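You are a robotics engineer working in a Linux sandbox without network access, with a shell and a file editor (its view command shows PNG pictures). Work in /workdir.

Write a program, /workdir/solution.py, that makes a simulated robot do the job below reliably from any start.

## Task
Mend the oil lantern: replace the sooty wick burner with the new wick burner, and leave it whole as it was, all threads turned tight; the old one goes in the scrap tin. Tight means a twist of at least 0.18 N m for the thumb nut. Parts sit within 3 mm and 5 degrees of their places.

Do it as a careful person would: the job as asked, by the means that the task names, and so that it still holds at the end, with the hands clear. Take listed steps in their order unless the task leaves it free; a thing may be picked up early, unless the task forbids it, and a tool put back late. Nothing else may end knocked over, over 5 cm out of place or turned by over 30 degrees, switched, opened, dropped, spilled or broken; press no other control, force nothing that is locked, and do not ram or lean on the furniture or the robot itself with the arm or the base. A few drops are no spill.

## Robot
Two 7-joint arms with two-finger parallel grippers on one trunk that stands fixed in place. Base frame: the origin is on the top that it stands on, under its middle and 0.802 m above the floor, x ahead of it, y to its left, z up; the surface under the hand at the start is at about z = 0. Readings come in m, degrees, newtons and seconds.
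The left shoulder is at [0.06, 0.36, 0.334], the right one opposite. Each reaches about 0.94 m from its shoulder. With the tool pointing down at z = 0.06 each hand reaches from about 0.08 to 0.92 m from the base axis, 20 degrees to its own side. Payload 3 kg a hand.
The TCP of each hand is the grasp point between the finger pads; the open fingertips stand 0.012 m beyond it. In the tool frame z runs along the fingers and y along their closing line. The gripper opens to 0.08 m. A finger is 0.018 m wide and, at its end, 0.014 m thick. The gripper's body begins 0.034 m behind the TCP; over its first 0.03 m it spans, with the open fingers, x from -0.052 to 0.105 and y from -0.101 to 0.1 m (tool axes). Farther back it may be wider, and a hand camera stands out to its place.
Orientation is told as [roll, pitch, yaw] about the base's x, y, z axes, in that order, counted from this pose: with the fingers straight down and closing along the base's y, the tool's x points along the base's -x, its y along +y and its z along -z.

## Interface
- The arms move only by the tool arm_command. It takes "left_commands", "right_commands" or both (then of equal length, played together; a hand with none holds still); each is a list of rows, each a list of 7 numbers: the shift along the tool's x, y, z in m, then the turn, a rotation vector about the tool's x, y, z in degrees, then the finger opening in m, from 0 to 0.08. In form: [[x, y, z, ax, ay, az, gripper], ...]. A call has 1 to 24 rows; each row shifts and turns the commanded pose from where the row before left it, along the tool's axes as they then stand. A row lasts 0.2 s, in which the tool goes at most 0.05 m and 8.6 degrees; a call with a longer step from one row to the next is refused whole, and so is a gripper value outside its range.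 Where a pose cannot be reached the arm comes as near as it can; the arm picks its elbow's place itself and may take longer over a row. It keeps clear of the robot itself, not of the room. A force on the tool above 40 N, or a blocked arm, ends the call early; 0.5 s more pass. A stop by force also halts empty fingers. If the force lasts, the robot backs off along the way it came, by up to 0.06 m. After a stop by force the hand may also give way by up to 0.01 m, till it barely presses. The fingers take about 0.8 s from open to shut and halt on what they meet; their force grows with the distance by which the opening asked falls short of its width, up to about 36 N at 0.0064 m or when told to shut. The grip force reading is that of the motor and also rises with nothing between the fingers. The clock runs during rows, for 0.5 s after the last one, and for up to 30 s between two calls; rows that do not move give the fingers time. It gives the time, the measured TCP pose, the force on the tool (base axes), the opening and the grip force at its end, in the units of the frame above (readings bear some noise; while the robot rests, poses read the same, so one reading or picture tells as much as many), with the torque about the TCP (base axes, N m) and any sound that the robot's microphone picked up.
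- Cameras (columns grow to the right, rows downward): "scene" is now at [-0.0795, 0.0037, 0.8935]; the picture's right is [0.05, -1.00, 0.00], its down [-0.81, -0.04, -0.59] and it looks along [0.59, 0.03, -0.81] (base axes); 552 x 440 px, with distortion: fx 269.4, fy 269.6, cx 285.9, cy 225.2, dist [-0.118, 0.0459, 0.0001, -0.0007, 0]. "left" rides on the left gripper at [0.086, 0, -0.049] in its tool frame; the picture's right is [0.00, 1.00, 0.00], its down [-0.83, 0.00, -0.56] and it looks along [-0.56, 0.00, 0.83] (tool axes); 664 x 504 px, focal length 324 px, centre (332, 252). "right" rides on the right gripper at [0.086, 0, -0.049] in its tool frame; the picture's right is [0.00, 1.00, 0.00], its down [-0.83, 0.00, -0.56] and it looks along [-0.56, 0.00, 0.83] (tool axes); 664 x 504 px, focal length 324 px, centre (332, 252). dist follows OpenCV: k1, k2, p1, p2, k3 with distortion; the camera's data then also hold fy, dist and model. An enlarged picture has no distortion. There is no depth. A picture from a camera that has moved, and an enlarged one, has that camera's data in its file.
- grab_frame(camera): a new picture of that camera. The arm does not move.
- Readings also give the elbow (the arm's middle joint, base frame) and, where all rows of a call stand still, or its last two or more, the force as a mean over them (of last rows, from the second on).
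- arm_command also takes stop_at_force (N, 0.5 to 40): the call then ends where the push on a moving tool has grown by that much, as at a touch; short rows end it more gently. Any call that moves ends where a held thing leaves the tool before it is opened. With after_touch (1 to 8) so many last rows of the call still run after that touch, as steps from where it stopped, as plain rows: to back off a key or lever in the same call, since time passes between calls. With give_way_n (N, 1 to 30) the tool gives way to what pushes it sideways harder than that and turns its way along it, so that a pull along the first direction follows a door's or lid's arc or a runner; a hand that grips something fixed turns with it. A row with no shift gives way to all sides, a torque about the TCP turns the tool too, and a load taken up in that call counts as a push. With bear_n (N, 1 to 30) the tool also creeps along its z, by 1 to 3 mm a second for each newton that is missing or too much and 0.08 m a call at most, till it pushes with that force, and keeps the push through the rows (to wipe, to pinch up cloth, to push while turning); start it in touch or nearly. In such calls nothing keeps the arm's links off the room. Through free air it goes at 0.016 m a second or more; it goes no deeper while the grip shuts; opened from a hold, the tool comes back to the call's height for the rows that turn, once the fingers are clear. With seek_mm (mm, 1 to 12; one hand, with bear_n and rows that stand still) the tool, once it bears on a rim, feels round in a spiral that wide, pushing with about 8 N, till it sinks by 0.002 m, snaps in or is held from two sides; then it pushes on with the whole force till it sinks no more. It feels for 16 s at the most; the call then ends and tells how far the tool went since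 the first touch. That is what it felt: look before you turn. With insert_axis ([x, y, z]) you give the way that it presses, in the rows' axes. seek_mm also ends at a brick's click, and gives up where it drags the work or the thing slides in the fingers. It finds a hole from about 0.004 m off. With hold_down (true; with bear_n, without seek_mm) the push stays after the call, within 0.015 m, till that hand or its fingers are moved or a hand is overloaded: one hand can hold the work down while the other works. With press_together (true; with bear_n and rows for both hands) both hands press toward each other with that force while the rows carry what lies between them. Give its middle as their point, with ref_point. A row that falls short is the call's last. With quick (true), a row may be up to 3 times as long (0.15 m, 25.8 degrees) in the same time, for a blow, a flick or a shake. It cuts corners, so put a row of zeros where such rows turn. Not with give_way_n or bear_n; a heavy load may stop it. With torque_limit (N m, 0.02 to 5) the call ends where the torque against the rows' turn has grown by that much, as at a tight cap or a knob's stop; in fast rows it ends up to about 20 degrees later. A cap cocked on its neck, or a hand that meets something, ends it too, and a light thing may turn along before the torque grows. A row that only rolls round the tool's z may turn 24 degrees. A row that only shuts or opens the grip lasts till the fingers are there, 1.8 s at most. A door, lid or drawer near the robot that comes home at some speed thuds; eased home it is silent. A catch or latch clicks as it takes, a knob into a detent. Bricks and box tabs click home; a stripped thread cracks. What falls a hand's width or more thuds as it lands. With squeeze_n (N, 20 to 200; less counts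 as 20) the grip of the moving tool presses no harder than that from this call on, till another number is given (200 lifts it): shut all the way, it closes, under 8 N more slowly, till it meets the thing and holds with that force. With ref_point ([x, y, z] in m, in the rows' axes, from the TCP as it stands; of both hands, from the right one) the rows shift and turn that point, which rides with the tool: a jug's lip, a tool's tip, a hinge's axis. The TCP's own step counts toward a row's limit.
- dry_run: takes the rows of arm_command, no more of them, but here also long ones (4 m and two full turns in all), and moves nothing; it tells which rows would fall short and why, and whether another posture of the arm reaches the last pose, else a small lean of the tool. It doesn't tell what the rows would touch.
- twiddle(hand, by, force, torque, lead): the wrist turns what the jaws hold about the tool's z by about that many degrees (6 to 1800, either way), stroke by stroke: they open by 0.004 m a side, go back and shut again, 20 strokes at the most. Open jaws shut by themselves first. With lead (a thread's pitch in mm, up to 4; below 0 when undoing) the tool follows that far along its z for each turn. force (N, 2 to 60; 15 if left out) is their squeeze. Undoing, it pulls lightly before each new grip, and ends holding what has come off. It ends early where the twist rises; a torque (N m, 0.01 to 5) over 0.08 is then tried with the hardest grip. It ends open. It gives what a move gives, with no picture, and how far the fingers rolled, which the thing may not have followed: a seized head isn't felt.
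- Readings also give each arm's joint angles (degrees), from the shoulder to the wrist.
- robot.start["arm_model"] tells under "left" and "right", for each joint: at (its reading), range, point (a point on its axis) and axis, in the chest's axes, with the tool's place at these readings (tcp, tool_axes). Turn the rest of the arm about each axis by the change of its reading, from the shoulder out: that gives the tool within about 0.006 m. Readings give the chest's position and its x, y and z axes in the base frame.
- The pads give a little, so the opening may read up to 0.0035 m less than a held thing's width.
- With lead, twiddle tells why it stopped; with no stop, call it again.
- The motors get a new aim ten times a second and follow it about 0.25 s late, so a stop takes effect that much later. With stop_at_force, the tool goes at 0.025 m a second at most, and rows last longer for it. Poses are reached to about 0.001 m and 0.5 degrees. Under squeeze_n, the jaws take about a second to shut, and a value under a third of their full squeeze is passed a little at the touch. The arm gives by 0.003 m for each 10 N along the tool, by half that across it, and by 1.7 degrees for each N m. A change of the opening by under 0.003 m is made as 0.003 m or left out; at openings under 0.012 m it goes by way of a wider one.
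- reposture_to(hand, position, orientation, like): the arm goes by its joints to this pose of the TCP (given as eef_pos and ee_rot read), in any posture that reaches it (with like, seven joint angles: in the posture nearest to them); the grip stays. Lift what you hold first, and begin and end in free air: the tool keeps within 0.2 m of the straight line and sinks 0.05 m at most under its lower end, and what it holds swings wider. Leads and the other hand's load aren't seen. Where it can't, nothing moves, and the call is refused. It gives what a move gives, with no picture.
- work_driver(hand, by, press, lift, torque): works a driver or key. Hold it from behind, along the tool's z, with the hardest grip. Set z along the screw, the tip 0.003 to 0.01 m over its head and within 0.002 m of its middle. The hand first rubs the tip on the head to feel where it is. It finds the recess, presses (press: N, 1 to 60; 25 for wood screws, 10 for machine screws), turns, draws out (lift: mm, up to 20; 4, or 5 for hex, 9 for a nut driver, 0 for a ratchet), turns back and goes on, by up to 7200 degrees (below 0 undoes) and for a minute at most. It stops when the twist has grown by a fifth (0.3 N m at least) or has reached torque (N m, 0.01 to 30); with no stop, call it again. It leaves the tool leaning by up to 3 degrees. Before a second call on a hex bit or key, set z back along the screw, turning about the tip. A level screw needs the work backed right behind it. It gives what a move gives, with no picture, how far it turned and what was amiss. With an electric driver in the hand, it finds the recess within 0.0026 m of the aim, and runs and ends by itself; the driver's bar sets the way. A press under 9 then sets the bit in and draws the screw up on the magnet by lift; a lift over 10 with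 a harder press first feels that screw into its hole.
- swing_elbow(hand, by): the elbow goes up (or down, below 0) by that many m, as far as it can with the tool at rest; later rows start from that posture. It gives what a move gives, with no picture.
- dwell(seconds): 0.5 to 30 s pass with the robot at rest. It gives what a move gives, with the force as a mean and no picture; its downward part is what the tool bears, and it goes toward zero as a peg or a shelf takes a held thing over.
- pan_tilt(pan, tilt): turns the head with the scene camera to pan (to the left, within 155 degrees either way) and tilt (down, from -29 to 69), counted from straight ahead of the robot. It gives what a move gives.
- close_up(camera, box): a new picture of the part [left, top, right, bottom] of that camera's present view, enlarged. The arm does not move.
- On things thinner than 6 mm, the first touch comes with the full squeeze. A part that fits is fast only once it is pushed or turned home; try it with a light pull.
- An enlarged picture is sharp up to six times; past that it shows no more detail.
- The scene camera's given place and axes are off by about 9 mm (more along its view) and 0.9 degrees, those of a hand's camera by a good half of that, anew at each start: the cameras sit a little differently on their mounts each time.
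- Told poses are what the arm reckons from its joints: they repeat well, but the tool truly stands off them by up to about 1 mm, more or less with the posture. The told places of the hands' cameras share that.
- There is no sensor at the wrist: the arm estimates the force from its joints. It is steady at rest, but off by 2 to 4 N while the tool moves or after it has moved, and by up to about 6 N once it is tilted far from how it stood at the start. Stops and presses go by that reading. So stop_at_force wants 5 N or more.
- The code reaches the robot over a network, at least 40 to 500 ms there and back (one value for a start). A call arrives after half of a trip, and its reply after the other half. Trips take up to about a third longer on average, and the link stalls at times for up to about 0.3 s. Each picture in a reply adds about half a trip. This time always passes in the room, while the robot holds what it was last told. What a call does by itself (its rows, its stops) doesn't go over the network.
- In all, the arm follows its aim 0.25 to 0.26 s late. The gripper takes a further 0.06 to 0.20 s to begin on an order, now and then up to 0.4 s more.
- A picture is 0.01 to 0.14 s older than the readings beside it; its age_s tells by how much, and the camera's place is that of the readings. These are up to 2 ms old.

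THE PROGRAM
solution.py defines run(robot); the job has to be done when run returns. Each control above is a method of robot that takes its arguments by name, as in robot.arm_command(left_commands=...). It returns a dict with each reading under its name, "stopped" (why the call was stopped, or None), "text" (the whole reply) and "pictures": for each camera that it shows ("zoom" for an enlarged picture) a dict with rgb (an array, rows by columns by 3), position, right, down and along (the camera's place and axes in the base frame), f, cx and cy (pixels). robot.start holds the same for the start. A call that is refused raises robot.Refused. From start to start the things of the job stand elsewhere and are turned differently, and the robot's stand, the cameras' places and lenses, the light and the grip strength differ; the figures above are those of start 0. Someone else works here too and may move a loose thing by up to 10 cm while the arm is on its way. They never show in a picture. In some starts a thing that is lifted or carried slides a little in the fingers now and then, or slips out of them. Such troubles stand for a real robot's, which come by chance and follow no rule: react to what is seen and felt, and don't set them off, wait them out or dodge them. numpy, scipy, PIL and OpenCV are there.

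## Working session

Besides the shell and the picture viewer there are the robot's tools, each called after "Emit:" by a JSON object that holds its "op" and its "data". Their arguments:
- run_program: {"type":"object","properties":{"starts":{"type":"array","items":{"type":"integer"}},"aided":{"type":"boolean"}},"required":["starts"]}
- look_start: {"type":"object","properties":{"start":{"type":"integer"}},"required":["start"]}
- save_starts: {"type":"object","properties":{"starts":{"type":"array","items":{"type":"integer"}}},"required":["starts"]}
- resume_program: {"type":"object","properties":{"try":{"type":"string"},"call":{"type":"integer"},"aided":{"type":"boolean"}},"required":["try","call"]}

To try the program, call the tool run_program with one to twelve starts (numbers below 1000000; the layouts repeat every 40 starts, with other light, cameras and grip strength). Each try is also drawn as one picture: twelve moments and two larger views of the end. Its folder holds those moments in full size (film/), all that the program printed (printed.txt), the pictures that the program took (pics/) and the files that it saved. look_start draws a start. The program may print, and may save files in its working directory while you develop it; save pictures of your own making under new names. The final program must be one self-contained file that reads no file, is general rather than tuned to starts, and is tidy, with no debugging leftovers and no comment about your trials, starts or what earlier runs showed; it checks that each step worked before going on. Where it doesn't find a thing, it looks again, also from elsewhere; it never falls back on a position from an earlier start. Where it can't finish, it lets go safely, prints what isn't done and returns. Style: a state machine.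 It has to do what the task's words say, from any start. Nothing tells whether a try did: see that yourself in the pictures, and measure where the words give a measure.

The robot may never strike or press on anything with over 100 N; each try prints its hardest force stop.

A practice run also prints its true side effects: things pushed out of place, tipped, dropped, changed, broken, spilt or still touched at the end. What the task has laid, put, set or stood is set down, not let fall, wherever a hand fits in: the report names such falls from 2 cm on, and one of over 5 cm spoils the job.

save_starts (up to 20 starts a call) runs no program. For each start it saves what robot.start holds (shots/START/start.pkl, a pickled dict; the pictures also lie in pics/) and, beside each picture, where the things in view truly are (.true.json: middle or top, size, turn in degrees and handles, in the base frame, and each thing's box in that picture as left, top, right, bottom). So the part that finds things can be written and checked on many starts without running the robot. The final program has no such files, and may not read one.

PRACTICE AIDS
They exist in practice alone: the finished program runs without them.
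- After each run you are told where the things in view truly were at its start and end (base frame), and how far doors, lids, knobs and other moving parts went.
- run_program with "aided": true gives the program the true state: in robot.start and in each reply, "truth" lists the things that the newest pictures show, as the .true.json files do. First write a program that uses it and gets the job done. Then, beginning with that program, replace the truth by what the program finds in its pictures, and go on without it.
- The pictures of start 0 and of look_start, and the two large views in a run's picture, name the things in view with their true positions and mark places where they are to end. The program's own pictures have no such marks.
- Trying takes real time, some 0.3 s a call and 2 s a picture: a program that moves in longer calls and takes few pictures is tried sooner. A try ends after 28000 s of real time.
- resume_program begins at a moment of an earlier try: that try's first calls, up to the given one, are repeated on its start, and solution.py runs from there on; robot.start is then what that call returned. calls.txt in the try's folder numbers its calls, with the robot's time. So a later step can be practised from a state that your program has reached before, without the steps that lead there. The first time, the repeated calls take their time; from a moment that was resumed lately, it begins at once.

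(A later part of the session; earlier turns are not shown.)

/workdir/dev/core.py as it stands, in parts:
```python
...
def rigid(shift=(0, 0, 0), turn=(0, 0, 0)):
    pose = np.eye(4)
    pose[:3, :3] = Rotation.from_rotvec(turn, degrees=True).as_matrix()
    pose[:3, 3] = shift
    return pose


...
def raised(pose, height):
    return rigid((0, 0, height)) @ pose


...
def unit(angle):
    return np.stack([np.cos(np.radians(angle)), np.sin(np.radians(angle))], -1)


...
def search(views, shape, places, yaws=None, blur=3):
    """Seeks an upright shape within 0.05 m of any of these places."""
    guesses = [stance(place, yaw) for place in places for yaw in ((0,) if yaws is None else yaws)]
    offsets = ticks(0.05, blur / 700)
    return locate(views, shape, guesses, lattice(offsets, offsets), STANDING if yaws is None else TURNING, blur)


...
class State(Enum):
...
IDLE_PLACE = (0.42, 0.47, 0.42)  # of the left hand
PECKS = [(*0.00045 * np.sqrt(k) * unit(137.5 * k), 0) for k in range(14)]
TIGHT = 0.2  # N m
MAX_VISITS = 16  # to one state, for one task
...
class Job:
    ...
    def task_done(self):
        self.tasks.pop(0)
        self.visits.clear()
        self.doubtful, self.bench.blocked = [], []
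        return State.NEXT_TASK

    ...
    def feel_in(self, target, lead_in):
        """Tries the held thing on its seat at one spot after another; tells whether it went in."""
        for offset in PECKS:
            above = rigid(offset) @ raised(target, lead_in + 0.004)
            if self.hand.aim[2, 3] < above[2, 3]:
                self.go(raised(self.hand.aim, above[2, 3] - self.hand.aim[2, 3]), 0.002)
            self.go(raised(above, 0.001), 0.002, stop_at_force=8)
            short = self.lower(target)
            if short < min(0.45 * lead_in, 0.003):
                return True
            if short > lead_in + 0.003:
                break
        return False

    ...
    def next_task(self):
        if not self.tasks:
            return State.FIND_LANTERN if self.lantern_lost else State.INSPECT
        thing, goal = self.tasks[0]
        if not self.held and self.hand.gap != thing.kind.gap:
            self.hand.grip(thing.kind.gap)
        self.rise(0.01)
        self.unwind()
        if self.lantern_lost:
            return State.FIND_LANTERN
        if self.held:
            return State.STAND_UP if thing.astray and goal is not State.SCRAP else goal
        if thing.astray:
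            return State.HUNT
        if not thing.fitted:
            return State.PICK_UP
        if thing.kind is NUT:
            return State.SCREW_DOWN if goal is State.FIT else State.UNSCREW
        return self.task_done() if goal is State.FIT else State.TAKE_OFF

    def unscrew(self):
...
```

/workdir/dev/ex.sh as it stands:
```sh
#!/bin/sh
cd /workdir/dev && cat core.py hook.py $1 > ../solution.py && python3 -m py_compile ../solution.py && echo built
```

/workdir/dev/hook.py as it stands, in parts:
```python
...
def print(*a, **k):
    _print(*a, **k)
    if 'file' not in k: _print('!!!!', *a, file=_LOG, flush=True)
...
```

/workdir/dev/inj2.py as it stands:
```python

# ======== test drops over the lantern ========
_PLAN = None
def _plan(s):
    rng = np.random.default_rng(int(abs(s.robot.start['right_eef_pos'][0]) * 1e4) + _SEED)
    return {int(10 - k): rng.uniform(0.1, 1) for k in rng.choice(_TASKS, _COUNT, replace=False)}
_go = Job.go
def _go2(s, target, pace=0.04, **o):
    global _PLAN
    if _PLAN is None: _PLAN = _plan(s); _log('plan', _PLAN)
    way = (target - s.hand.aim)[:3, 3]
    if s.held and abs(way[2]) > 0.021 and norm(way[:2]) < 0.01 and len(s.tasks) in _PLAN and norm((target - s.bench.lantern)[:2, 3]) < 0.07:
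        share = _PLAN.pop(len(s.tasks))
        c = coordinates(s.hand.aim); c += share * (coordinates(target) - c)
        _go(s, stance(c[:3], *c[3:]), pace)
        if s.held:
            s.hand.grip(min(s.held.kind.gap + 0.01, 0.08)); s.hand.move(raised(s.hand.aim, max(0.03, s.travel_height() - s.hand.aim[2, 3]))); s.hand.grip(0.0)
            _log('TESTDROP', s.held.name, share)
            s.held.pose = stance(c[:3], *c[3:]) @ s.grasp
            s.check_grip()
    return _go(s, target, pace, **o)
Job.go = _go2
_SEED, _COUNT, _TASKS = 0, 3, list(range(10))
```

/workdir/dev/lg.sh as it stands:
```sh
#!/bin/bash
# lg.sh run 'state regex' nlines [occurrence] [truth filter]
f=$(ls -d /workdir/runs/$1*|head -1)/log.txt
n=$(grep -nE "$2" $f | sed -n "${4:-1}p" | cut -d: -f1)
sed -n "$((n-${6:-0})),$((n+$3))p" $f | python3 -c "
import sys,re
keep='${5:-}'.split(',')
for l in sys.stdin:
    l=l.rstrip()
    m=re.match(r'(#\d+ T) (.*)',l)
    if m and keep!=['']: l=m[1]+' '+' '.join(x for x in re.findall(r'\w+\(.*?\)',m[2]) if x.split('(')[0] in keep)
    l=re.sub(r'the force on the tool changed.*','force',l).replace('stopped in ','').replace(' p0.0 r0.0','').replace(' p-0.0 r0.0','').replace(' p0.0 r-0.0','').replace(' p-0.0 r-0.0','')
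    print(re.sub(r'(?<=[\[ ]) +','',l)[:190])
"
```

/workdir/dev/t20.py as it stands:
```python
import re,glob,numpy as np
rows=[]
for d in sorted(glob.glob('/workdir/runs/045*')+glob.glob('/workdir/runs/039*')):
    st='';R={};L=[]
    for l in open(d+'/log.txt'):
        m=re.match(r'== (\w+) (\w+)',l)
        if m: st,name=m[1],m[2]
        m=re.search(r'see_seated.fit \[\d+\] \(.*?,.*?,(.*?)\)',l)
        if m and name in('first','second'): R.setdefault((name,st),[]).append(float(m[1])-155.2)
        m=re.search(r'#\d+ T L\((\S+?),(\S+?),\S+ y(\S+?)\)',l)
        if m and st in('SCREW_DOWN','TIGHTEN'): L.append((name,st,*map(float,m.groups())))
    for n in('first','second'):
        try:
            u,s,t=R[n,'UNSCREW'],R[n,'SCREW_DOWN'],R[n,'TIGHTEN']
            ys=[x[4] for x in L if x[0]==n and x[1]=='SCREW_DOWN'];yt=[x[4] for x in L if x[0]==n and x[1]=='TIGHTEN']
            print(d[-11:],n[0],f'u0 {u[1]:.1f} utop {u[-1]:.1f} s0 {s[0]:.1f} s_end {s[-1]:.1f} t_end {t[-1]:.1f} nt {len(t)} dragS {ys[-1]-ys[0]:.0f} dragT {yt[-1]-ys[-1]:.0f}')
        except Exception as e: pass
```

Emit:
{"op": "run_program", "data": {"starts": [71,72,73,74,75,76,77,78,79,80,81,82], "aided": true}}

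```text
start 71: the program ran to its end; ended at 1716 s after 748 calls; force stops 0; side effects: none; picture: runs/046_start71/film.png
truly, at the start (base frame, m): lantern base middle [0.558, -0.14, 0.088], turned 96.0 degrees; new wick burner middle [0.73, -0.318, 0.033], turned 71.0 degrees; glass chimney middle [0.558, -0.14, 0.1], turned 96.0 degrees; lantern hood middle [0.558, -0.14, 0.17], turned 96.0 degrees; thumb nut middle [0.563, -0.191, 0.163], turned 96.0 degrees; thumb nut middle [0.553, -0.088, 0.163], turned 96.0 degrees; sooty wick burner middle [0.558, -0.14, 0.073], turned 96.0 degrees; scrap tin top [0.659, 0.183, 0.014], turned 90.0 degrees; scrap tin middle [0.659, 0.183, 0.025], turned 90.0 degrees; lantern leaflet middle [0.322, -0.08, 0.133], turned 94.0 degrees; grey work board middle [0.645, -0.147, 0.01], turned 90.0 degrees
truly, at the end (base frame, m): lantern base middle [0.561, -0.139, 0.088], turned 92.0 degrees; new wick burner middle [0.561, -0.139, 0.073], turned -106.0 degrees; glass chimney middle [0.56, -0.14, 0.1], turned 87.0 degrees; lantern hood middle [0.561, -0.139, 0.17], turned 92.0 degrees; thumb nut middle [0.563, -0.191, 0.163], turned 162.0 degrees; thumb nut middle [0.559, -0.087, 0.163], turned 166.0 degrees; sooty wick burner middle [0.666, 0.188, 0.037], turned 35.0 degrees; scrap tin top [0.659, 0.183, 0.014], turned 90.0 degrees; lantern leaflet middle [0.322, -0.08, 0.133], turned 94.0 degrees
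PICK_UP: the new burner slipped out of the fingers
STAND_UP: the new burner slipped out of the fingers
PICK_UP: the chimney has been moved
The lantern is mended.

start 72: the program ran to its end; ended at 1326 s after 810 calls; force stops 0; side effects: none; picture: runs/046_start72/film.png
truly, at the start (base frame, m): lantern base middle [0.517, -0.059, 0.088], turned 66.0 degrees; new wick burner middle [0.7, -0.322, 0.033], turned -170.0 degrees; glass chimney middle [0.517, -0.059, 0.1], turned 66.0 degrees; lantern hood middle [0.517, -0.059, 0.17], turned 66.0 degrees; thumb nut middle [0.496, -0.107, 0.163], turned 66.0 degrees; thumb nut middle [0.538, -0.012, 0.163], turned 66.0 degrees; sooty wick burner middle [0.517, -0.059, 0.073], turned 66.0 degrees; scrap tin top [0.604, 0.169, 0.014], turned 90.0 degrees; scrap tin middle [0.604, 0.169, 0.025], turned 90.0 degrees; grey work board middle [0.591, -0.161, 0.01], turned 90.0 degrees; lantern leaflet middle [0.25, -0.13, 0.133], turned 93.0 degrees
truly, at the end (base frame, m): lantern base middle [0.518, -0.06, 0.088], turned 61.0 degrees; new wick burner middle [0.519, -0.059, 0.073], turned -106.0 degrees; glass chimney middle [0.519, -0.059, 0.1], turned 61.0 degrees; lantern hood middle [0.52, -0.059, 0.17], turned 61.0 degrees; thumb nut middle [0.493, -0.105, 0.163], turned -56.0 degrees; thumb nut middle [0.544, -0.014, 0.163], turned -90.0 degrees; sooty wick burner middle [0.606, 0.17, 0.037], turned 35.0 degrees; scrap tin top [0.604, 0.169, 0.014], turned 90.0 degrees; lantern leaflet middle [0.25, -0.13, 0.133], turned 93.0 degrees
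PICK_UP: the new burner does not stand where it should
FIT: the hood does not go into its place
The lantern is mended.

start 73: the program ran to its end; ended at 1192 s after 721 calls; force stops 0; side effects: none; picture: runs/046_start73/film.png
truly, at the start (base frame, m): lantern base middle [0.588, -0.058, 0.088], turned 114.0 degrees; new wick burner middle [0.675, -0.228, 0.033], turned 34.0 degrees; glass chimney middle [0.588, -0.058, 0.1], turned 114.0 degrees; lantern hood middle [0.588, -0.058, 0.17], turned 114.0 degrees; thumb nut middle [0.609, -0.105, 0.163], turned 114.0 degrees; thumb nut middle [0.567, -0.01, 0.163], turned 114.0 degrees; sooty wick burner middle [0.588, -0.058, 0.073], turned 114.0 degrees; scrap tin top [0.648, 0.193, 0.014], turned 91.0 degrees; scrap tin middle [0.648, 0.193, 0.025], turned 91.0 degrees; grey work board middle [0.637, -0.137, 0.01], turned 91.0 degrees; lantern leaflet middle [0.291, -0.101, 0.133], turned 97.0 degrees
truly, at the end (base frame, m): lantern base middle [0.588, -0.041, 0.088], turned 111.0 degrees; new wick burner middle [0.588, -0.041, 0.073], turned -1.0 degrees; glass chimney middle [0.588, -0.041, 0.1], turned 111.0 degrees; lantern hood middle [0.589, -0.042, 0.17], turned 111.0 degrees; thumb nut middle [0.607, -0.09, 0.163], turned -178.0 degrees; thumb nut middle [0.569, 0.007, 0.163], turned 155.0 degrees; sooty wick burner middle [0.653, 0.197, 0.037], turned 145.0 degrees; scrap tin top [0.649, 0.193, 0.014], turned 91.0 degrees; lantern leaflet middle [0.291, -0.101, 0.133], turned 97.0 degrees
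The lantern is mended.

start 74: the program ran to its end; ended at 1228 s after 748 calls; force stops 0; side effects: none; picture: runs/046_start74/film.png
truly, at the start (base frame, m): lantern base middle [0.668, -0.091, 0.088], turned 129.0 degrees; new wick burner middle [0.687, -0.384, 0.033], turned 95.0 degrees; glass chimney middle [0.668, -0.091, 0.1], turned 129.0 degrees; lantern hood middle [0.668, -0.091, 0.17], turned 129.0 degrees; thumb nut middle [0.701, -0.132, 0.163], turned 129.0 degrees; thumb nut middle [0.636, -0.051, 0.163], turned 129.0 degrees; sooty wick burner middle [0.668, -0.091, 0.073], turned 129.0 degrees; scrap tin top [0.655, 0.207, 0.014], turned 89.0 degrees; lantern leaflet middle [0.301, -0.138, 0.133], turned 82.0 degrees; scrap tin middle [0.655, 0.207, 0.025], turned 89.0 degrees; grey work board middle [0.634, -0.122, 0.01], turned 89.0 degrees
truly, at the end (base frame, m): lantern base middle [0.671, -0.084, 0.088], turned 127.0 degrees; new wick burner middle [0.672, -0.084, 0.073], turned 149.0 degrees; glass chimney middle [0.672, -0.084, 0.1], turned 128.0 degrees; lantern hood middle [0.671, -0.083, 0.17], turned 127.0 degrees; thumb nut middle [0.703, -0.126, 0.163], turned 160.0 degrees; thumb nut middle [0.64, -0.042, 0.163], turned 163.0 degrees; sooty wick burner middle [0.664, 0.215, 0.037], turned 145.0 degrees; scrap tin top [0.655, 0.208, 0.014], turned 89.0 degrees; lantern leaflet middle [0.301, -0.138, 0.133], turned 82.0 degrees
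PICK_UP: the new burner has been moved
The lantern is mended.

start 75: the program ran to its end; ended at 1206 s after 666 calls; force stops 0; side effects: none; picture: runs/046_start75/film.png
truly, at the start (base frame, m): lantern base middle [0.629, -0.167, 0.088], turned 36.0 degrees; new wick burner middle [0.783, -0.239, 0.033], turned -150.0 degrees; glass chimney middle [0.629, -0.167, 0.1], turned 36.0 degrees; lantern hood middle [0.629, -0.167, 0.17], turned 36.0 degrees; thumb nut middle [0.586, -0.197, 0.163], turned 36.0 degrees; thumb nut middle [0.671, -0.137, 0.163], turned 36.0 degrees; sooty wick burner middle [0.629, -0.167, 0.073], turned 36.0 degrees; scrap tin top [0.656, 0.217, 0.014], turned 90.0 degrees; lantern leaflet middle [0.331, -0.033, 0.133], turned 89.0 degrees; scrap tin middle [0.656, 0.217, 0.025], turned 90.0 degrees; grey work board middle [0.642, -0.113, 0.01], turned 90.0 degrees
truly, at the end (base frame, m): lantern base middle [0.63, -0.165, 0.088], turned 33.0 degrees; new wick burner middle [0.631, -0.165, 0.073], turned -131.0 degrees; glass chimney middle [0.631, -0.164, 0.1], turned 27.0 degrees; lantern hood middle [0.63, -0.164, 0.17], turned 34.0 degrees; thumb nut middle [0.587, -0.193, 0.163], turned 123.0 degrees; thumb nut middle [0.674, -0.136, 0.163], turned 9.0 degrees; sooty wick burner middle [0.663, 0.222, 0.037], turned 36.0 degrees; scrap tin top [0.656, 0.217, 0.014], turned 90.0 degrees
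PICK_UP: the chimney has been moved
The lantern is mended.

start 76: the program ran to its end; ended at 1367 s after 710 calls; force stops 0; side effects: none; picture: runs/046_start76/film.png
truly, at the start (base frame, m): lantern base middle [0.566, -0.079, 0.088], turned 111.0 degrees; new wick burner middle [0.705, -0.384, 0.033], turned -111.0 degrees; glass chimney middle [0.566, -0.079, 0.1], turned 111.0 degrees; lantern hood middle [0.566, -0.079, 0.17], turned 111.0 degrees; thumb nut middle [0.584, -0.128, 0.163], turned 111.0 degrees; thumb nut middle [0.547, -0.031, 0.163], turned 111.0 degrees; sooty wick burner middle [0.566, -0.079, 0.073], turned 111.0 degrees; scrap tin top [0.603, 0.168, 0.014], turned 90.0 degrees; grey work board middle [0.588, -0.162, 0.01], turned 90.0 degrees; scrap tin middle [0.603, 0.168, 0.025], turned 90.0 degrees
truly, at the end (base frame, m): lantern base middle [0.566, -0.068, 0.088], turned 106.0 degrees; new wick burner middle [0.566, -0.068, 0.073], turned -7.0 degrees; glass chimney middle [0.566, -0.068, 0.1], turned 105.0 degrees; lantern hood middle [0.566, -0.068, 0.17], turned 106.0 degrees; thumb nut middle [0.581, -0.118, 0.163], turned 172.0 degrees; thumb nut middle [0.552, -0.018, 0.163], turned 10.0 degrees; sooty wick burner middle [0.604, 0.169, 0.037], turned 35.0 degrees; scrap tin top [0.603, 0.168, 0.014], turned 90.0 degrees; lantern leaflet middle [0.275, -0.104, 0.133], turned 92.0 degrees
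The lantern is mended.

start 77: the program ran to its end; ended at 1261 s after 700 calls; force stops 0; side effects: none; picture: runs/046_start77/film.png
truly, at the start (base frame, m): lantern base middle [0.685, -0.07, 0.088], turned 35.0 degrees; new wick burner middle [0.78, -0.395, 0.033], turned -120.0 degrees; glass chimney middle [0.685, -0.07, 0.1], turned 35.0 degrees; lantern hood middle [0.685, -0.07, 0.17], turned 35.0 degrees; thumb nut middle [0.642, -0.099, 0.163], turned 35.0 degrees; thumb nut middle [0.727, -0.04, 0.163], turned 35.0 degrees; sooty wick burner middle [0.685, -0.07, 0.073], turned 35.0 degrees; scrap tin top [0.644, 0.18, 0.014], turned 91.0 degrees; scrap tin middle [0.644, 0.18, 0.025], turned 91.0 degrees; grey work board middle [0.635, -0.15, 0.01], turned 91.0 degrees
truly, at the end (base frame, m): lantern base middle [0.683, -0.067, 0.088], turned 32.0 degrees; new wick burner middle [0.683, -0.067, 0.073], turned -80.0 degrees; glass chimney middle [0.684, -0.067, 0.1], turned 32.0 degrees; lantern hood middle [0.684, -0.066, 0.17], turned 33.0 degrees; thumb nut middle [0.639, -0.095, 0.163], turned -59.0 degrees; thumb nut middle [0.727, -0.039, 0.163], turned -87.0 degrees; sooty wick burner middle [0.649, 0.186, 0.037], turned 36.0 degrees; scrap tin top [0.644, 0.18, 0.014], turned 91.0 degrees; lantern leaflet middle [0.291, -0.101, 0.133], turned 99.0 degrees
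PICK_UP: the first thumb nut slipped out of the fingers
The lantern is mended.

start 78: the program ran to its end; ended at 1299 s after 690 calls; force stops 0; side effects: none; picture: runs/046_start78/film.png
truly, at the start (base frame, m): lantern base middle [0.63, -0.039, 0.088], turned 133.0 degrees; new wick burner middle [0.777, -0.262, 0.033], turned -111.0 degrees; glass chimney middle [0.63, -0.039, 0.1], turned 133.0 degrees; lantern hood middle [0.63, -0.039, 0.17], turned 133.0 degrees; thumb nut middle [0.666, -0.077, 0.163], turned 133.0 degrees; thumb nut middle [0.595, -0.001, 0.163], turned 133.0 degrees; sooty wick burner middle [0.63, -0.039, 0.073], turned 133.0 degrees; scrap tin top [0.65, 0.226, 0.014], turned 91.0 degrees; lantern leaflet middle [0.304, -0.159, 0.133], turned 89.0 degrees; scrap tin middle [0.65, 0.226, 0.025], turned 91.0 degrees; grey work board middle [0.639, -0.104, 0.01], turned 91.0 degrees
truly, at the end (base frame, m): lantern base middle [0.628, -0.035, 0.088], turned 132.0 degrees; new wick burner middle [0.627, -0.035, 0.073], turned -102.0 degrees; glass chimney middle [0.628, -0.035, 0.1], turned 132.0 degrees; lantern hood middle [0.627, -0.035, 0.17], turned 132.0 degrees; thumb nut middle [0.662, -0.074, 0.163], turned -160.0 degrees; thumb nut middle [0.593, 0.004, 0.163], turned -86.0 degrees; sooty wick burner middle [0.656, 0.233, 0.037], turned 134.0 degrees; scrap tin top [0.65, 0.227, 0.014], turned 91.0 degrees; lantern leaflet middle [0.304, -0.159, 0.133], turned 89.0 degrees
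The lantern is mended.

start 79: the program ran to its end; ended at 1235 s after 748 calls; force stops 0; side effects: none; picture: runs/046_start79/film.png
truly, at the start (base frame, m): lantern base middle [0.71, -0.132, 0.088], turned 81.0 degrees; new wick burner middle [0.581, -0.143, 0.033], turned -165.0 degrees; glass chimney middle [0.71, -0.132, 0.1], turned 81.0 degrees; lantern hood middle [0.71, -0.132, 0.17], turned 81.0 degrees; thumb nut middle [0.701, -0.183, 0.163], turned 81.0 degrees; thumb nut middle [0.718, -0.081, 0.163], turned 81.0 degrees; sooty wick burner middle [0.71, -0.132, 0.073], turned 81.0 degrees; scrap tin top [0.655, 0.182, 0.014], turned 90.0 degrees; grey work board middle [0.638, -0.148, 0.01], turned 90.0 degrees; scrap tin middle [0.655, 0.182, 0.025], turned 90.0 degrees
truly, at the end (base frame, m): lantern base middle [0.702, -0.135, 0.088], turned 78.0 degrees; new wick burner middle [0.702, -0.136, 0.073], turned -134.0 degrees; glass chimney middle [0.702, -0.135, 0.1], turned 77.0 degrees; lantern hood middle [0.701, -0.136, 0.17], turned 78.0 degrees; thumb nut middle [0.691, -0.186, 0.163], turned -40.0 degrees; thumb nut middle [0.713, -0.084, 0.163], turned 111.0 degrees; sooty wick burner middle [0.662, 0.189, 0.037], turned 35.0 degrees; scrap tin top [0.655, 0.182, 0.014], turned 90.0 degrees; lantern leaflet middle [0.311, -0.084, 0.133], turned 90.0 degrees
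The lantern is mended.

start 80: the program ran to its end; ended at 1488 s after 808 calls; force stops 0; side effects: none; picture: runs/046_start80/film.png
truly, at the start (base frame, m): lantern base middle [0.559, -0.218, 0.088], turned 117.0 degrees; new wick burner middle [0.59, -0.05, 0.033], turned -142.0 degrees; glass chimney middle [0.559, -0.218, 0.1], turned 117.0 degrees; lantern hood middle [0.559, -0.218, 0.17], turned 117.0 degrees; thumb nut middle [0.583, -0.264, 0.163], turned 117.0 degrees; thumb nut middle [0.535, -0.172, 0.163], turned 117.0 degrees; sooty wick burner middle [0.559, -0.218, 0.073], turned 117.0 degrees; scrap tin top [0.647, 0.228, 0.014], turned 90.0 degrees; lantern leaflet middle [0.286, -0.114, 0.133], turned 102.0 degrees; tea towel middle [0.302, -0.529, 0.023], its own corners [[0.409, -0.539, 0.003], [0.346, -0.436, 0.004], [0.346, -0.5, 0.061], [0.174, -0.684, 0.008]], 23% lying open
truly, at the end (base frame, m): lantern base middle [0.561, -0.213, 0.088], turned 117.0 degrees; new wick burner middle [0.561, -0.213, 0.073], turned 161.0 degrees; glass chimney middle [0.561, -0.212, 0.1], turned 117.0 degrees; lantern hood middle [0.562, -0.213, 0.17], turned 117.0 degrees; thumb nut middle [0.585, -0.259, 0.163], turned 102.0 degrees; thumb nut middle [0.537, -0.167, 0.163], turned 172.0 degrees; sooty wick burner middle [0.657, 0.238, 0.037], turned 140.0 degrees; scrap tin top [0.647, 0.229, 0.014], turned 90.0 degrees; lantern leaflet middle [0.286, -0.114, 0.133], turned 102.0 degrees
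PARK: the first thumb nut slipped out of the fingers
The lantern is mended.

start 81: the program ran to its end; ended at 1274 s after 725 calls; force stops 0; side effects: none; picture: runs/046_start81/film.png
truly, at the start (base frame, m): lantern base middle [0.691, -0.18, 0.088], turned 62.0 degrees; new wick burner middle [0.713, -0.441, 0.033], turned 78.0 degrees; glass chimney middle [0.691, -0.18, 0.1], turned 62.0 degrees; lantern hood middle [0.691, -0.18, 0.17], turned 62.0 degrees; thumb nut middle [0.667, -0.226, 0.163], turned 62.0 degrees; thumb nut middle [0.716, -0.134, 0.163], turned 62.0 degrees; sooty wick burner middle [0.691, -0.18, 0.073], turned 62.0 degrees; scrap tin top [0.657, 0.163, 0.014], turned 89.0 degrees; lantern leaflet middle [0.301, -0.24, 0.133], turned 98.0 degrees; scrap tin middle [0.657, 0.163, 0.025], turned 89.0 degrees; grey work board middle [0.639, -0.166, 0.01], turned 89.0 degrees
truly, at the end (base frame, m): lantern base middle [0.693, -0.172, 0.088], turned 55.0 degrees; new wick burner middle [0.692, -0.172, 0.073], turned 155.0 degrees; glass chimney middle [0.692, -0.172, 0.1], turned 55.0 degrees; lantern hood middle [0.692, -0.172, 0.17], turned 55.0 degrees; thumb nut middle [0.663, -0.215, 0.163], turned 124.0 degrees; thumb nut middle [0.722, -0.129, 0.163], turned 115.0 degrees; sooty wick burner middle [0.663, 0.167, 0.037], turned 35.0 degrees; scrap tin top [0.658, 0.163, 0.014], turned 89.0 degrees; lantern leaflet middle [0.301, -0.24, 0.133], turned 98.0 degrees
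The lantern is mended.

start 82: the program ran to its end; ended at 1169 s after 737 calls; force stops 0; side effects: none; picture: runs/046_start82/film.png
truly, at the start (base frame, m): lantern base middle [0.734, -0.133, 0.088], turned 72.0 degrees; new wick burner middle [0.595, -0.326, 0.033], turned 41.0 degrees; glass chimney middle [0.734, -0.133, 0.1], turned 72.0 degrees; lantern hood middle [0.734, -0.133, 0.17], turned 72.0 degrees; thumb nut middle [0.718, -0.182, 0.163], turned 72.0 degrees; thumb nut middle [0.75, -0.083, 0.163], turned 72.0 degrees; sooty wick burner middle [0.734, -0.133, 0.073], turned 72.0 degrees; scrap tin top [0.655, 0.21, 0.014], turned 90.0 degrees; lantern leaflet middle [0.334, -0.122, 0.133], turned 88.0 degrees; scrap tin middle [0.655, 0.21, 0.025], turned 90.0 degrees
truly, at the end (base frame, m): lantern base middle [0.737, -0.131, 0.088], turned 71.0 degrees; new wick burner middle [0.737, -0.131, 0.073], turned 93.0 degrees; glass chimney middle [0.737, -0.13, 0.1], turned 71.0 degrees; lantern hood middle [0.737, -0.131, 0.17], turned 71.0 degrees; thumb nut middle [0.719, -0.18, 0.163], turned -88.0 degrees; thumb nut middle [0.754, -0.082, 0.163], turned 151.0 degrees; sooty wick burner middle [0.662, 0.216, 0.037], turned 36.0 degrees; scrap tin top [0.655, 0.21, 0.014], turned 90.0 degrees; lantern leaflet middle [0.334, -0.122, 0.133], turned 88.0 degrees
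The lantern is mended.
```

```bash
cd /workdir/dev; N=14 python3 rc.py 046 | cut -c1-150; python3 t20.py >/dev/null; ./lg.sh 046_start72 '== FIT hood' 16 1 L,hd,ch 0 | sed 's/ J[-0-9,]*//' | cut -c1-150
```

```text
--- 046_start71
PICK_UP: the new burner slipped out of the fingers #289 at [731, -317, 136]
    [92] q0.66 3.3s tilt86 head62 mid[ 753. -294. 26.] T new(753,-294,4 y153 t90)
   RETRIEVE@297
   STAND_UP@304
STAND_UP: the new burner slipped out of the fingers #305 at [678, -498, 215]
    [94] q0.59 3.7s tilt89 head90 mid[ 715. -552. 26.] T new(715,-552,5 y0 t90)
   RETRIEVE@312
   STAND_UP@319
    [96] q0.74 3.6s tilt0 head-138 mid[ 721. -470. 33.] T new(721,-470,10 y178)
PICK_UP: the chimney has been moved #359 at [751, -147, 145]
--- 046_start72
PICK_UP: the new burner does not stand where it should #272 at [702, -322, 91]
    [87] q0.78 4.3s tilt1 head-143 mid[ 688. -387. 33.] T new(688,-387,10 y166)
   chimney: 3 presses
FIT: the hood does not go into its place #395 at [516, -61, 194]
   hood: 28 presses
--- 046_start74
PICK_UP: the new burner has been moved #284 at [688, -385, 90]
--- 046_start75
PICK_UP: the chimney has been moved #287 at [579, 25, 145]
--- 046_start77
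PICK_UP: the first thumb nut slipped out of the fingers #342 at [762, -248, 123]
    [104] q0.87 5.4s tilt1 head104 mid[ 762. -248. 18.] T n(762,-248,10 y-90) n(536,69,10 y-89)
--- 046_start79
   hood: 6 presses
--- 046_start80
PARK: the first thumb nut slipped out of the fingers #121 at [704, -246, 232]
    [44] q0.91 5.5s tilt1 head-101 mid[ 693. -211. 17.] T n(693,-212,10 y58) n(534,-176,155 y119)
   RETRIEVE@128
   STAND_UP@135
    [46] q0.87 4.2s tilt2 head-73 mid[537. 75. 18.] T n(537,74,10 y17) n(534,-176,155 y119)
   first thumb nut: 4 presses
== FIT hood t=667 call 336
#337 671s r 14r (547.8,-75.8,218.4) y-24.6 e[-0.8 -0.1 0.1] [0.2 0.2 0.3] F[-0.3 2.4 -2.2] Tz0.1 w37.0/0
#338 T L(514,-61,10 y65) ch(514,-60,50 y65) hd(547,-76,190 y66 t1)
 [101] see_held.locate [338] (547.1,-75.5,191.3) y65.9 p-0.7 r0.3 q0.91 0.0s
 [102] see_held.locate [338] (547.1,-75.5,191.3) y65.9 p-0.7 r0.3 q0.91 0.4s
 grasp (-0.1,0.2,-27.4) y90.3 p-0.4 r0.1
 [103] see_lantern.fit [338] (514.4,-60.4,10.0) y65.2 q0.77 0.0s
#339 673s r 6r (514.3,-60.4,218.5) y-25.1 p-0.1 r-0.4 e[-0. 0.2 0. ] [0.2 0.1 0.1] F[-0.2 0.7 -2.9] Tz0.29 w37.0/0
#340 675s r 7r (514.4,-60.4,205.6) y-25.1 p-0.1 r-0.4 e[-0.4 0.1 0.4] [0.2 0.1 0.1] F[-0.5 2.7 -1.2] Tz0.15 w37.0/0 stop8
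#341 677s r 8r (514.4,-60.4,198.6) y-25.1 p-0.1 r-0.4 e[-0.3 -0.8 -0.1] [0.2 -0.1 -0.3] F[0.9 1.8 -2.2] Tz0.11 w37.0/0 stop8
#342 679s r 15r (514.2,-61.0,176.1) y-25.0 p-0.2 r-0.5 e[0.3 0.1 19.1] [0.1 -0. -0.3] F[1.4 0.8 0.1] Tz0.05 w37.0/0 stop5 row 5 : force
#343 680s r 13r (514.2,-61.2,177.2) y-25.0 p-0.2 r-0.5 e[0.4 0.3 17.8] [0.1 0.2 -0.5] F[1.5 2.5 0.2] Tz0.01 w37.0/0 stop5 row 4 : force
#344 682s r 6r (514.2,-61.2,197.6) y-25.0 p-0.2 r-0.5 e[0. 0.1 -0.4] [-0.3 -0. 0. ] F[-0.7 1.2 -1. ] Tz0.0 w37.0/0
#345 684s r 5r (514.0,-60.1,198.6) y-25.1 p-0.1 r-0.4 e[0.2 0.1 0.1] [-0.2 -0.1 -0.1] F[0.5 0.7 -1.9] Tz-0.07 w37.0/0 stop8
#346 685s r 15r (514.1,-60.3,176.2) y-25.2 p-0.2 r-0.4 e[0.7 0.7 19.2] [-0.1 -0. -0.2] F[-0.5 2.6 -1. ] Tz-0.03 w37.0/0 stop5 row 4 : force
#347 686s r 13r (514.1,-60.4,176.2) y-25.2 p-0.2 r-0.4 e[0.7 0.8 19.1] [-0. -0. -0.3] F[-0.5 3.6 -1. ] Tz-0.01 w37.0/0 stop5 row 3 : force
#348 688s r 6r (514.1,-60.4,197.6) y-25.2 p-0.2 r-0.4 e[0.6 0.5 -0.4] [-0.1 -0. -0.1] F[-1. 1.6 -2.5] Tz-0.09 w37.0/0
```

```bash
cd /workdir/dev; ./lg.sh 046_start72 '== FIT hood' 22 2 L,hd,ch 4 | sed 's/ J[-0-9,]*//' | cut -c1-130; ./lg.sh 046_start72 '== FIT hood' 70 1 L,hd,ch 0 | grep stop5 | awk 'NR%2==0' | sed 's/ J[-0-9,]*//' | cut -c1-100; cat > t21.py <<'EOF'
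import re,glob
for d in sorted(glob.glob('/workdir/runs/04[56]*')+glob.glob('/workdir/runs/039*')):
    st='';n=0;out=[];T=''
    for l in open(d+'/log.txt'):
        m=re.match(r'== (\w+) (\w+)',l)
        if m:
            if st=='FIT' and name=='hood': out.append(f'{n}p dy{dy:.1f}')
            st,name=m[1],m[2];n=0
        if 'stop5' in l: n+=1
        m=re.search(r'grasp .* y(\S+)',l)
        if m: dy=float(m[1])
    print(d[-7:],*out,end=' | ')
EOF
python3 t21.py
```

```text
#395 763s r 13r (515.5,-61.2,177.0) y-25.0 p-0.1 r-0.3 e[0.9 0.2 17.5] [-0. 0. -0.5] F[0.4 3. 0.2] Tz0.04 w37.0/0 stop5 row 4 : fo
!!!! FIT: the hood does not go into its place
== NEXT_TASK hood t=763 call 395
#396 765s r 7r (516.4,-61.0,218.4) y-25.0 p-0.1 r-0.8 e[-0.4 0.1 0.1] [0. 0.2 0.4] F[0.5 3.4 -1.8] Tz-0.1 w37.0/0
== FIT hood t=765 call 396
#397 767s r 6r (547.7,-75.8,218.5) y-24.8 e[0.1 -0.3 -0.1] [-0.1 -0.1 0.2] F[0. 1.9 -1.3] Tz-0.06 w37.0/0
#398 T L(514,-61,10 y65) ch(514,-60,50 y65) hd(547,-75,187 y69 t3)
 [104] see_held.locate [398] (547.7,-74.9,189.9) y67.9 p-0.6 r-0.0 q0.65 0.0s
 [105] see_held.locate [398] (546.6,-74.8,189.5) y68.5 p-1.3 r3.1 q0.91 0.3s
 grasp (-1.4,0.6,-28.9) y93.4 p-1.1 r3.2
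 [106] see_lantern.fit [398] (514.3,-60.5,10.0) y65.2 q0.78 0.0s
#399 769s r 6r (514.1,-60.5,218.4) y-28.1 p-3.3 r-0.9 e[-0.6 0.5 0.3] [-0.3 0.1 0.1] F[-0.5 2.3 -2.4] Tz0.07 w37.0/0
#400 771s r 7r (514.1,-60.5,207.2) y-28.1 p-3.3 r-0.9 e[0.1 -0. 0. ] [-0.3 0.1 0.1] F[0.4 2.1 -2.1] Tz0.15 w37.0/0 stop8
#401 773s r 8r (514.1,-60.5,200.2) y-28.1 p-3.3 r-0.9 e[-0.1 0.2 -0.4] [0.2 0.1 0.1] F[1.2 1. -0.5] Tz0.16 w37.0/0 stop8
#402 776s r 15r (513.8,-60.6,177.5) y-28.0 p-3.2 r-0.8 e[0.5 0.3 3. ] [0.1 0. 0. ] F[-0.5 2.5 -1.3] Tz0.24 w37.0/0 stop5 row 14 : 
#403 778s r 3r (513.8,-60.6,180.5) y-28.0 p-3.2 r-0.8 e[0.5 0.3 0. ] [0.1 0. 0. ] F[-0.5 2.3 -1.3] Tz0.24 w51.8/52
#404 780s r 9r (513.8,-60.6,227.0) y-28.0 p-3.2 r-0.8 e[-0.1 -0.3 0.1] [0.1 0. 0. ] F[-0.4 3.2 -2. ] Tz-0.1 w51.8/52
#405 T L(514,-61,10 y65) ch(514,-60,50 y65) hd(514,-60,152 y66)
 [107] see_seated.fit [405] (514.5,-60.5,151.5) y65.2 q0.81 0.0s
== NEXT_TASK first thumb nut t=780 call 405
#406 782s r 2r (513.7,-60.8,227.0) y-28.0 p-3.2 r-0.8 e[-0.1 -0. -0. ] [0.2 0. 0. ] F[-0.3 3.2 -2. ] Tz-0.1 w35.6/36
== PICK_UP first thumb nut t=782 call 406
#407 784s r 11r (620.0,-187.5,227.2) y17.1 e[0.4 0.2 0.4] [-0.1 -0. 0.1] F[0.4 3.6 0.1] Tz0.07 w35.6/36
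#408 T L(514,-61,10 y65) ch(514,-60,50 y65) hd(514,-60,152 y66)
 [108] see_standing.search [408] (678.3,-169.4,10.0) y0.0 q0.79 0.1s
#409 787s r 6r (678.3,-169.4,227.2) y17.1 e[0. -0.2 0.2] [-0.1 -0. 0.1] F[0.1 0.5 -2.2] Tz-0.06 w35.6/36
#410 789s r 9r (678.3,-169.4,60.0) y17.1 e[-0.5 -0.3 -0.2] [-0.1 -0. 0.1] F[0.6 0.5 -1.2] Tz0.01 w35.6/36
#343 680s r 13r (514.2,-61.2,177.2) y-25.0 p-0.2 r-0.5 e[0.4 0.3 17.8] [0.1 0.2 -0.5] F[1.5 2.5 0.2]
#347 686s r 13r (514.1,-60.4,176.2) y-25.2 p-0.2 r-0.4 e[0.7 0.8 19.1] [-0. -0. -0.3] F[-0.5 3.6 -1.
#351 693s r 13r (514.4,-61.2,177.2) y-24.9 p-0.2 r-0.5 e[0.3 0.6 17.9] [0.2 -0. -0.2] F[-0.7 0.8 1.3
#355 699s r 13r (514.8,-60.1,176.9) y-25.2 p-0.1 r-0.4 e[-0.1 0.3 17.9] [-0.2 0.1 -0.6] F[0.3 0.5 -0
#359 705s r 13r (513.6,-60.9,176.9) y-25.0 p-0.2 r-0.4 e[0.2 0.2 18.1] [-0. 0.2 -0.3] F[0.3 4. -1.1]
#363 712s r 13r (514.8,-61.2,176.1) y-25.0 p0.1 r-0.4 e[0.3 0.5 19.1] [0. -0.2 -0.1] F[2. 1.4 0.6] T
#367 718s r 13r (514.5,-59.5,177.1) y-25.0 p-0.1 r-0.4 e[0. 0.5 18. ] [0. 0. -0.] F[-1.9 1.1 -2.4] T
#371 724s r 12r (514.1,-61.6,176.8) y-25.0 p-0.1 r-0.4 e[-0.4 0.7 17.3] [-0.2 0.1 -0.2] F[0.6 2.2 0.
#375 731s r 13r (515.5,-60.3,177.2) y-25.1 p-0.1 r-0.2 e[0. 0.3 17.5] [-0.1 -0.1 -0.4] F[-1.1 2. -0.
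#379 737s r 12r (513.3,-60.1,176.3) y-24.9 p-0.2 r-0.5 e[0.2 0.3 17.4] [0.1 -0. 0.3] F[0. 1.5 -1.7] 
#383 744s r 13r (514.6,-61.6,176.9) y-24.9 p-0.1 r-0.4 e[0.1 0.8 17.9] [0.1 -0.1 -0. ] F[-0.5 2.2 0.
#387 750s r 13r (514.7,-59.3,177.1) y-25.2 p-0.1 r-0.3 e[-0.1 0.2 17.9] [-0.2 0.1 -0.2] F[1.7 2. -1.
#391 756s r 12r (513.3,-61.5,176.4) y-25.0 p-0.1 r-0.5 e[0.3 0.7 17.4] [0.1 0. 0.3] F[0.4 2.2 -1.4] 
#395 763s r 13r (515.5,-61.2,177.0) y-25.0 p-0.1 r-0.3 e[0.9 0.2 17.5] [-0. 0. -0.5] F[0.4 3. 0.2] T
start40 1p dy90.2 | start41 1p dy90.1 | start42 1p dy90.4 | start43 1p dy89.7 | start44 1p dy90.3 | start45 1p dy90.0 | start46 1p dy90.3 | start47 1p dy89.9 | start48 1p dy89.9 | start49 1p dy90.3 | start50 1p dy90.3 | start51 | start59 1p dy89.7 | start60 1p dy90.4 | start61 1p dy90.1 | start62 1p dy90.1 | start63 1p dy90.0 | start64 1p dy90.2 | start65 1p dy89.9 | start66 1p dy90.3 | start67 1p dy90.0 | start68 1p dy89.9 | start69 1p dy-75.0 | start70 1p dy90.3 | start71 1p dy90.1 | start72 28p dy90.3 1p dy93.4 | start73 1p dy90.0 | start74 1p dy89.9 | start75 1p dy90.1 | start76 1p dy90.2 | start77 1p dy89.7 | start78 1p dy89.8 | start79 6p dy90.0 | start80 1p dy84.9 | start81 1p dy90.0 | start82 1p dy90.0 | 
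```

```bash
cd /workdir/dev; python3 - <<'EOF'
s=open('core.py').read()
def rep(a,b,n=1):
    global s
    assert s.count(a)==n,(a,s.count(a))
    s=s.replace(a,b)
rep('''PECKS = [(*0.00045 * np.sqrt(k) * unit(137.5 * k), 0) for k in range(14)]
''','''PECKS = [rigid((*0.00045 * np.sqrt(k) * unit(137.5 * k), 0), (0, 0, (0, 0.8, -0.8)[k % 3])) for k in range(14)]
''')
rep('''        for offset in PECKS:
            above = rigid(offset) @ raised(target, lead_in + 0.004)
''','''        for peck in PECKS:
            above = raised(target, lead_in + 0.004) @ peck
''')
rep('''        return self.task_done() if goal is State.FIT else State.TAKE_OFF
''','''        return self.task_done() if goal is State.FIT and not thing.fell else State.TAKE_OFF
''')
open('core.py','w').write(s)
EOF
sed -i '$ d' inj2.py; echo '_SEED, _COUNT, _TASKS = 5, 3, [3, 4, 5, 6]' >> inj2.py; ./ex.sh inj2.py; cp core.py core_047.py
```

```text
built
```

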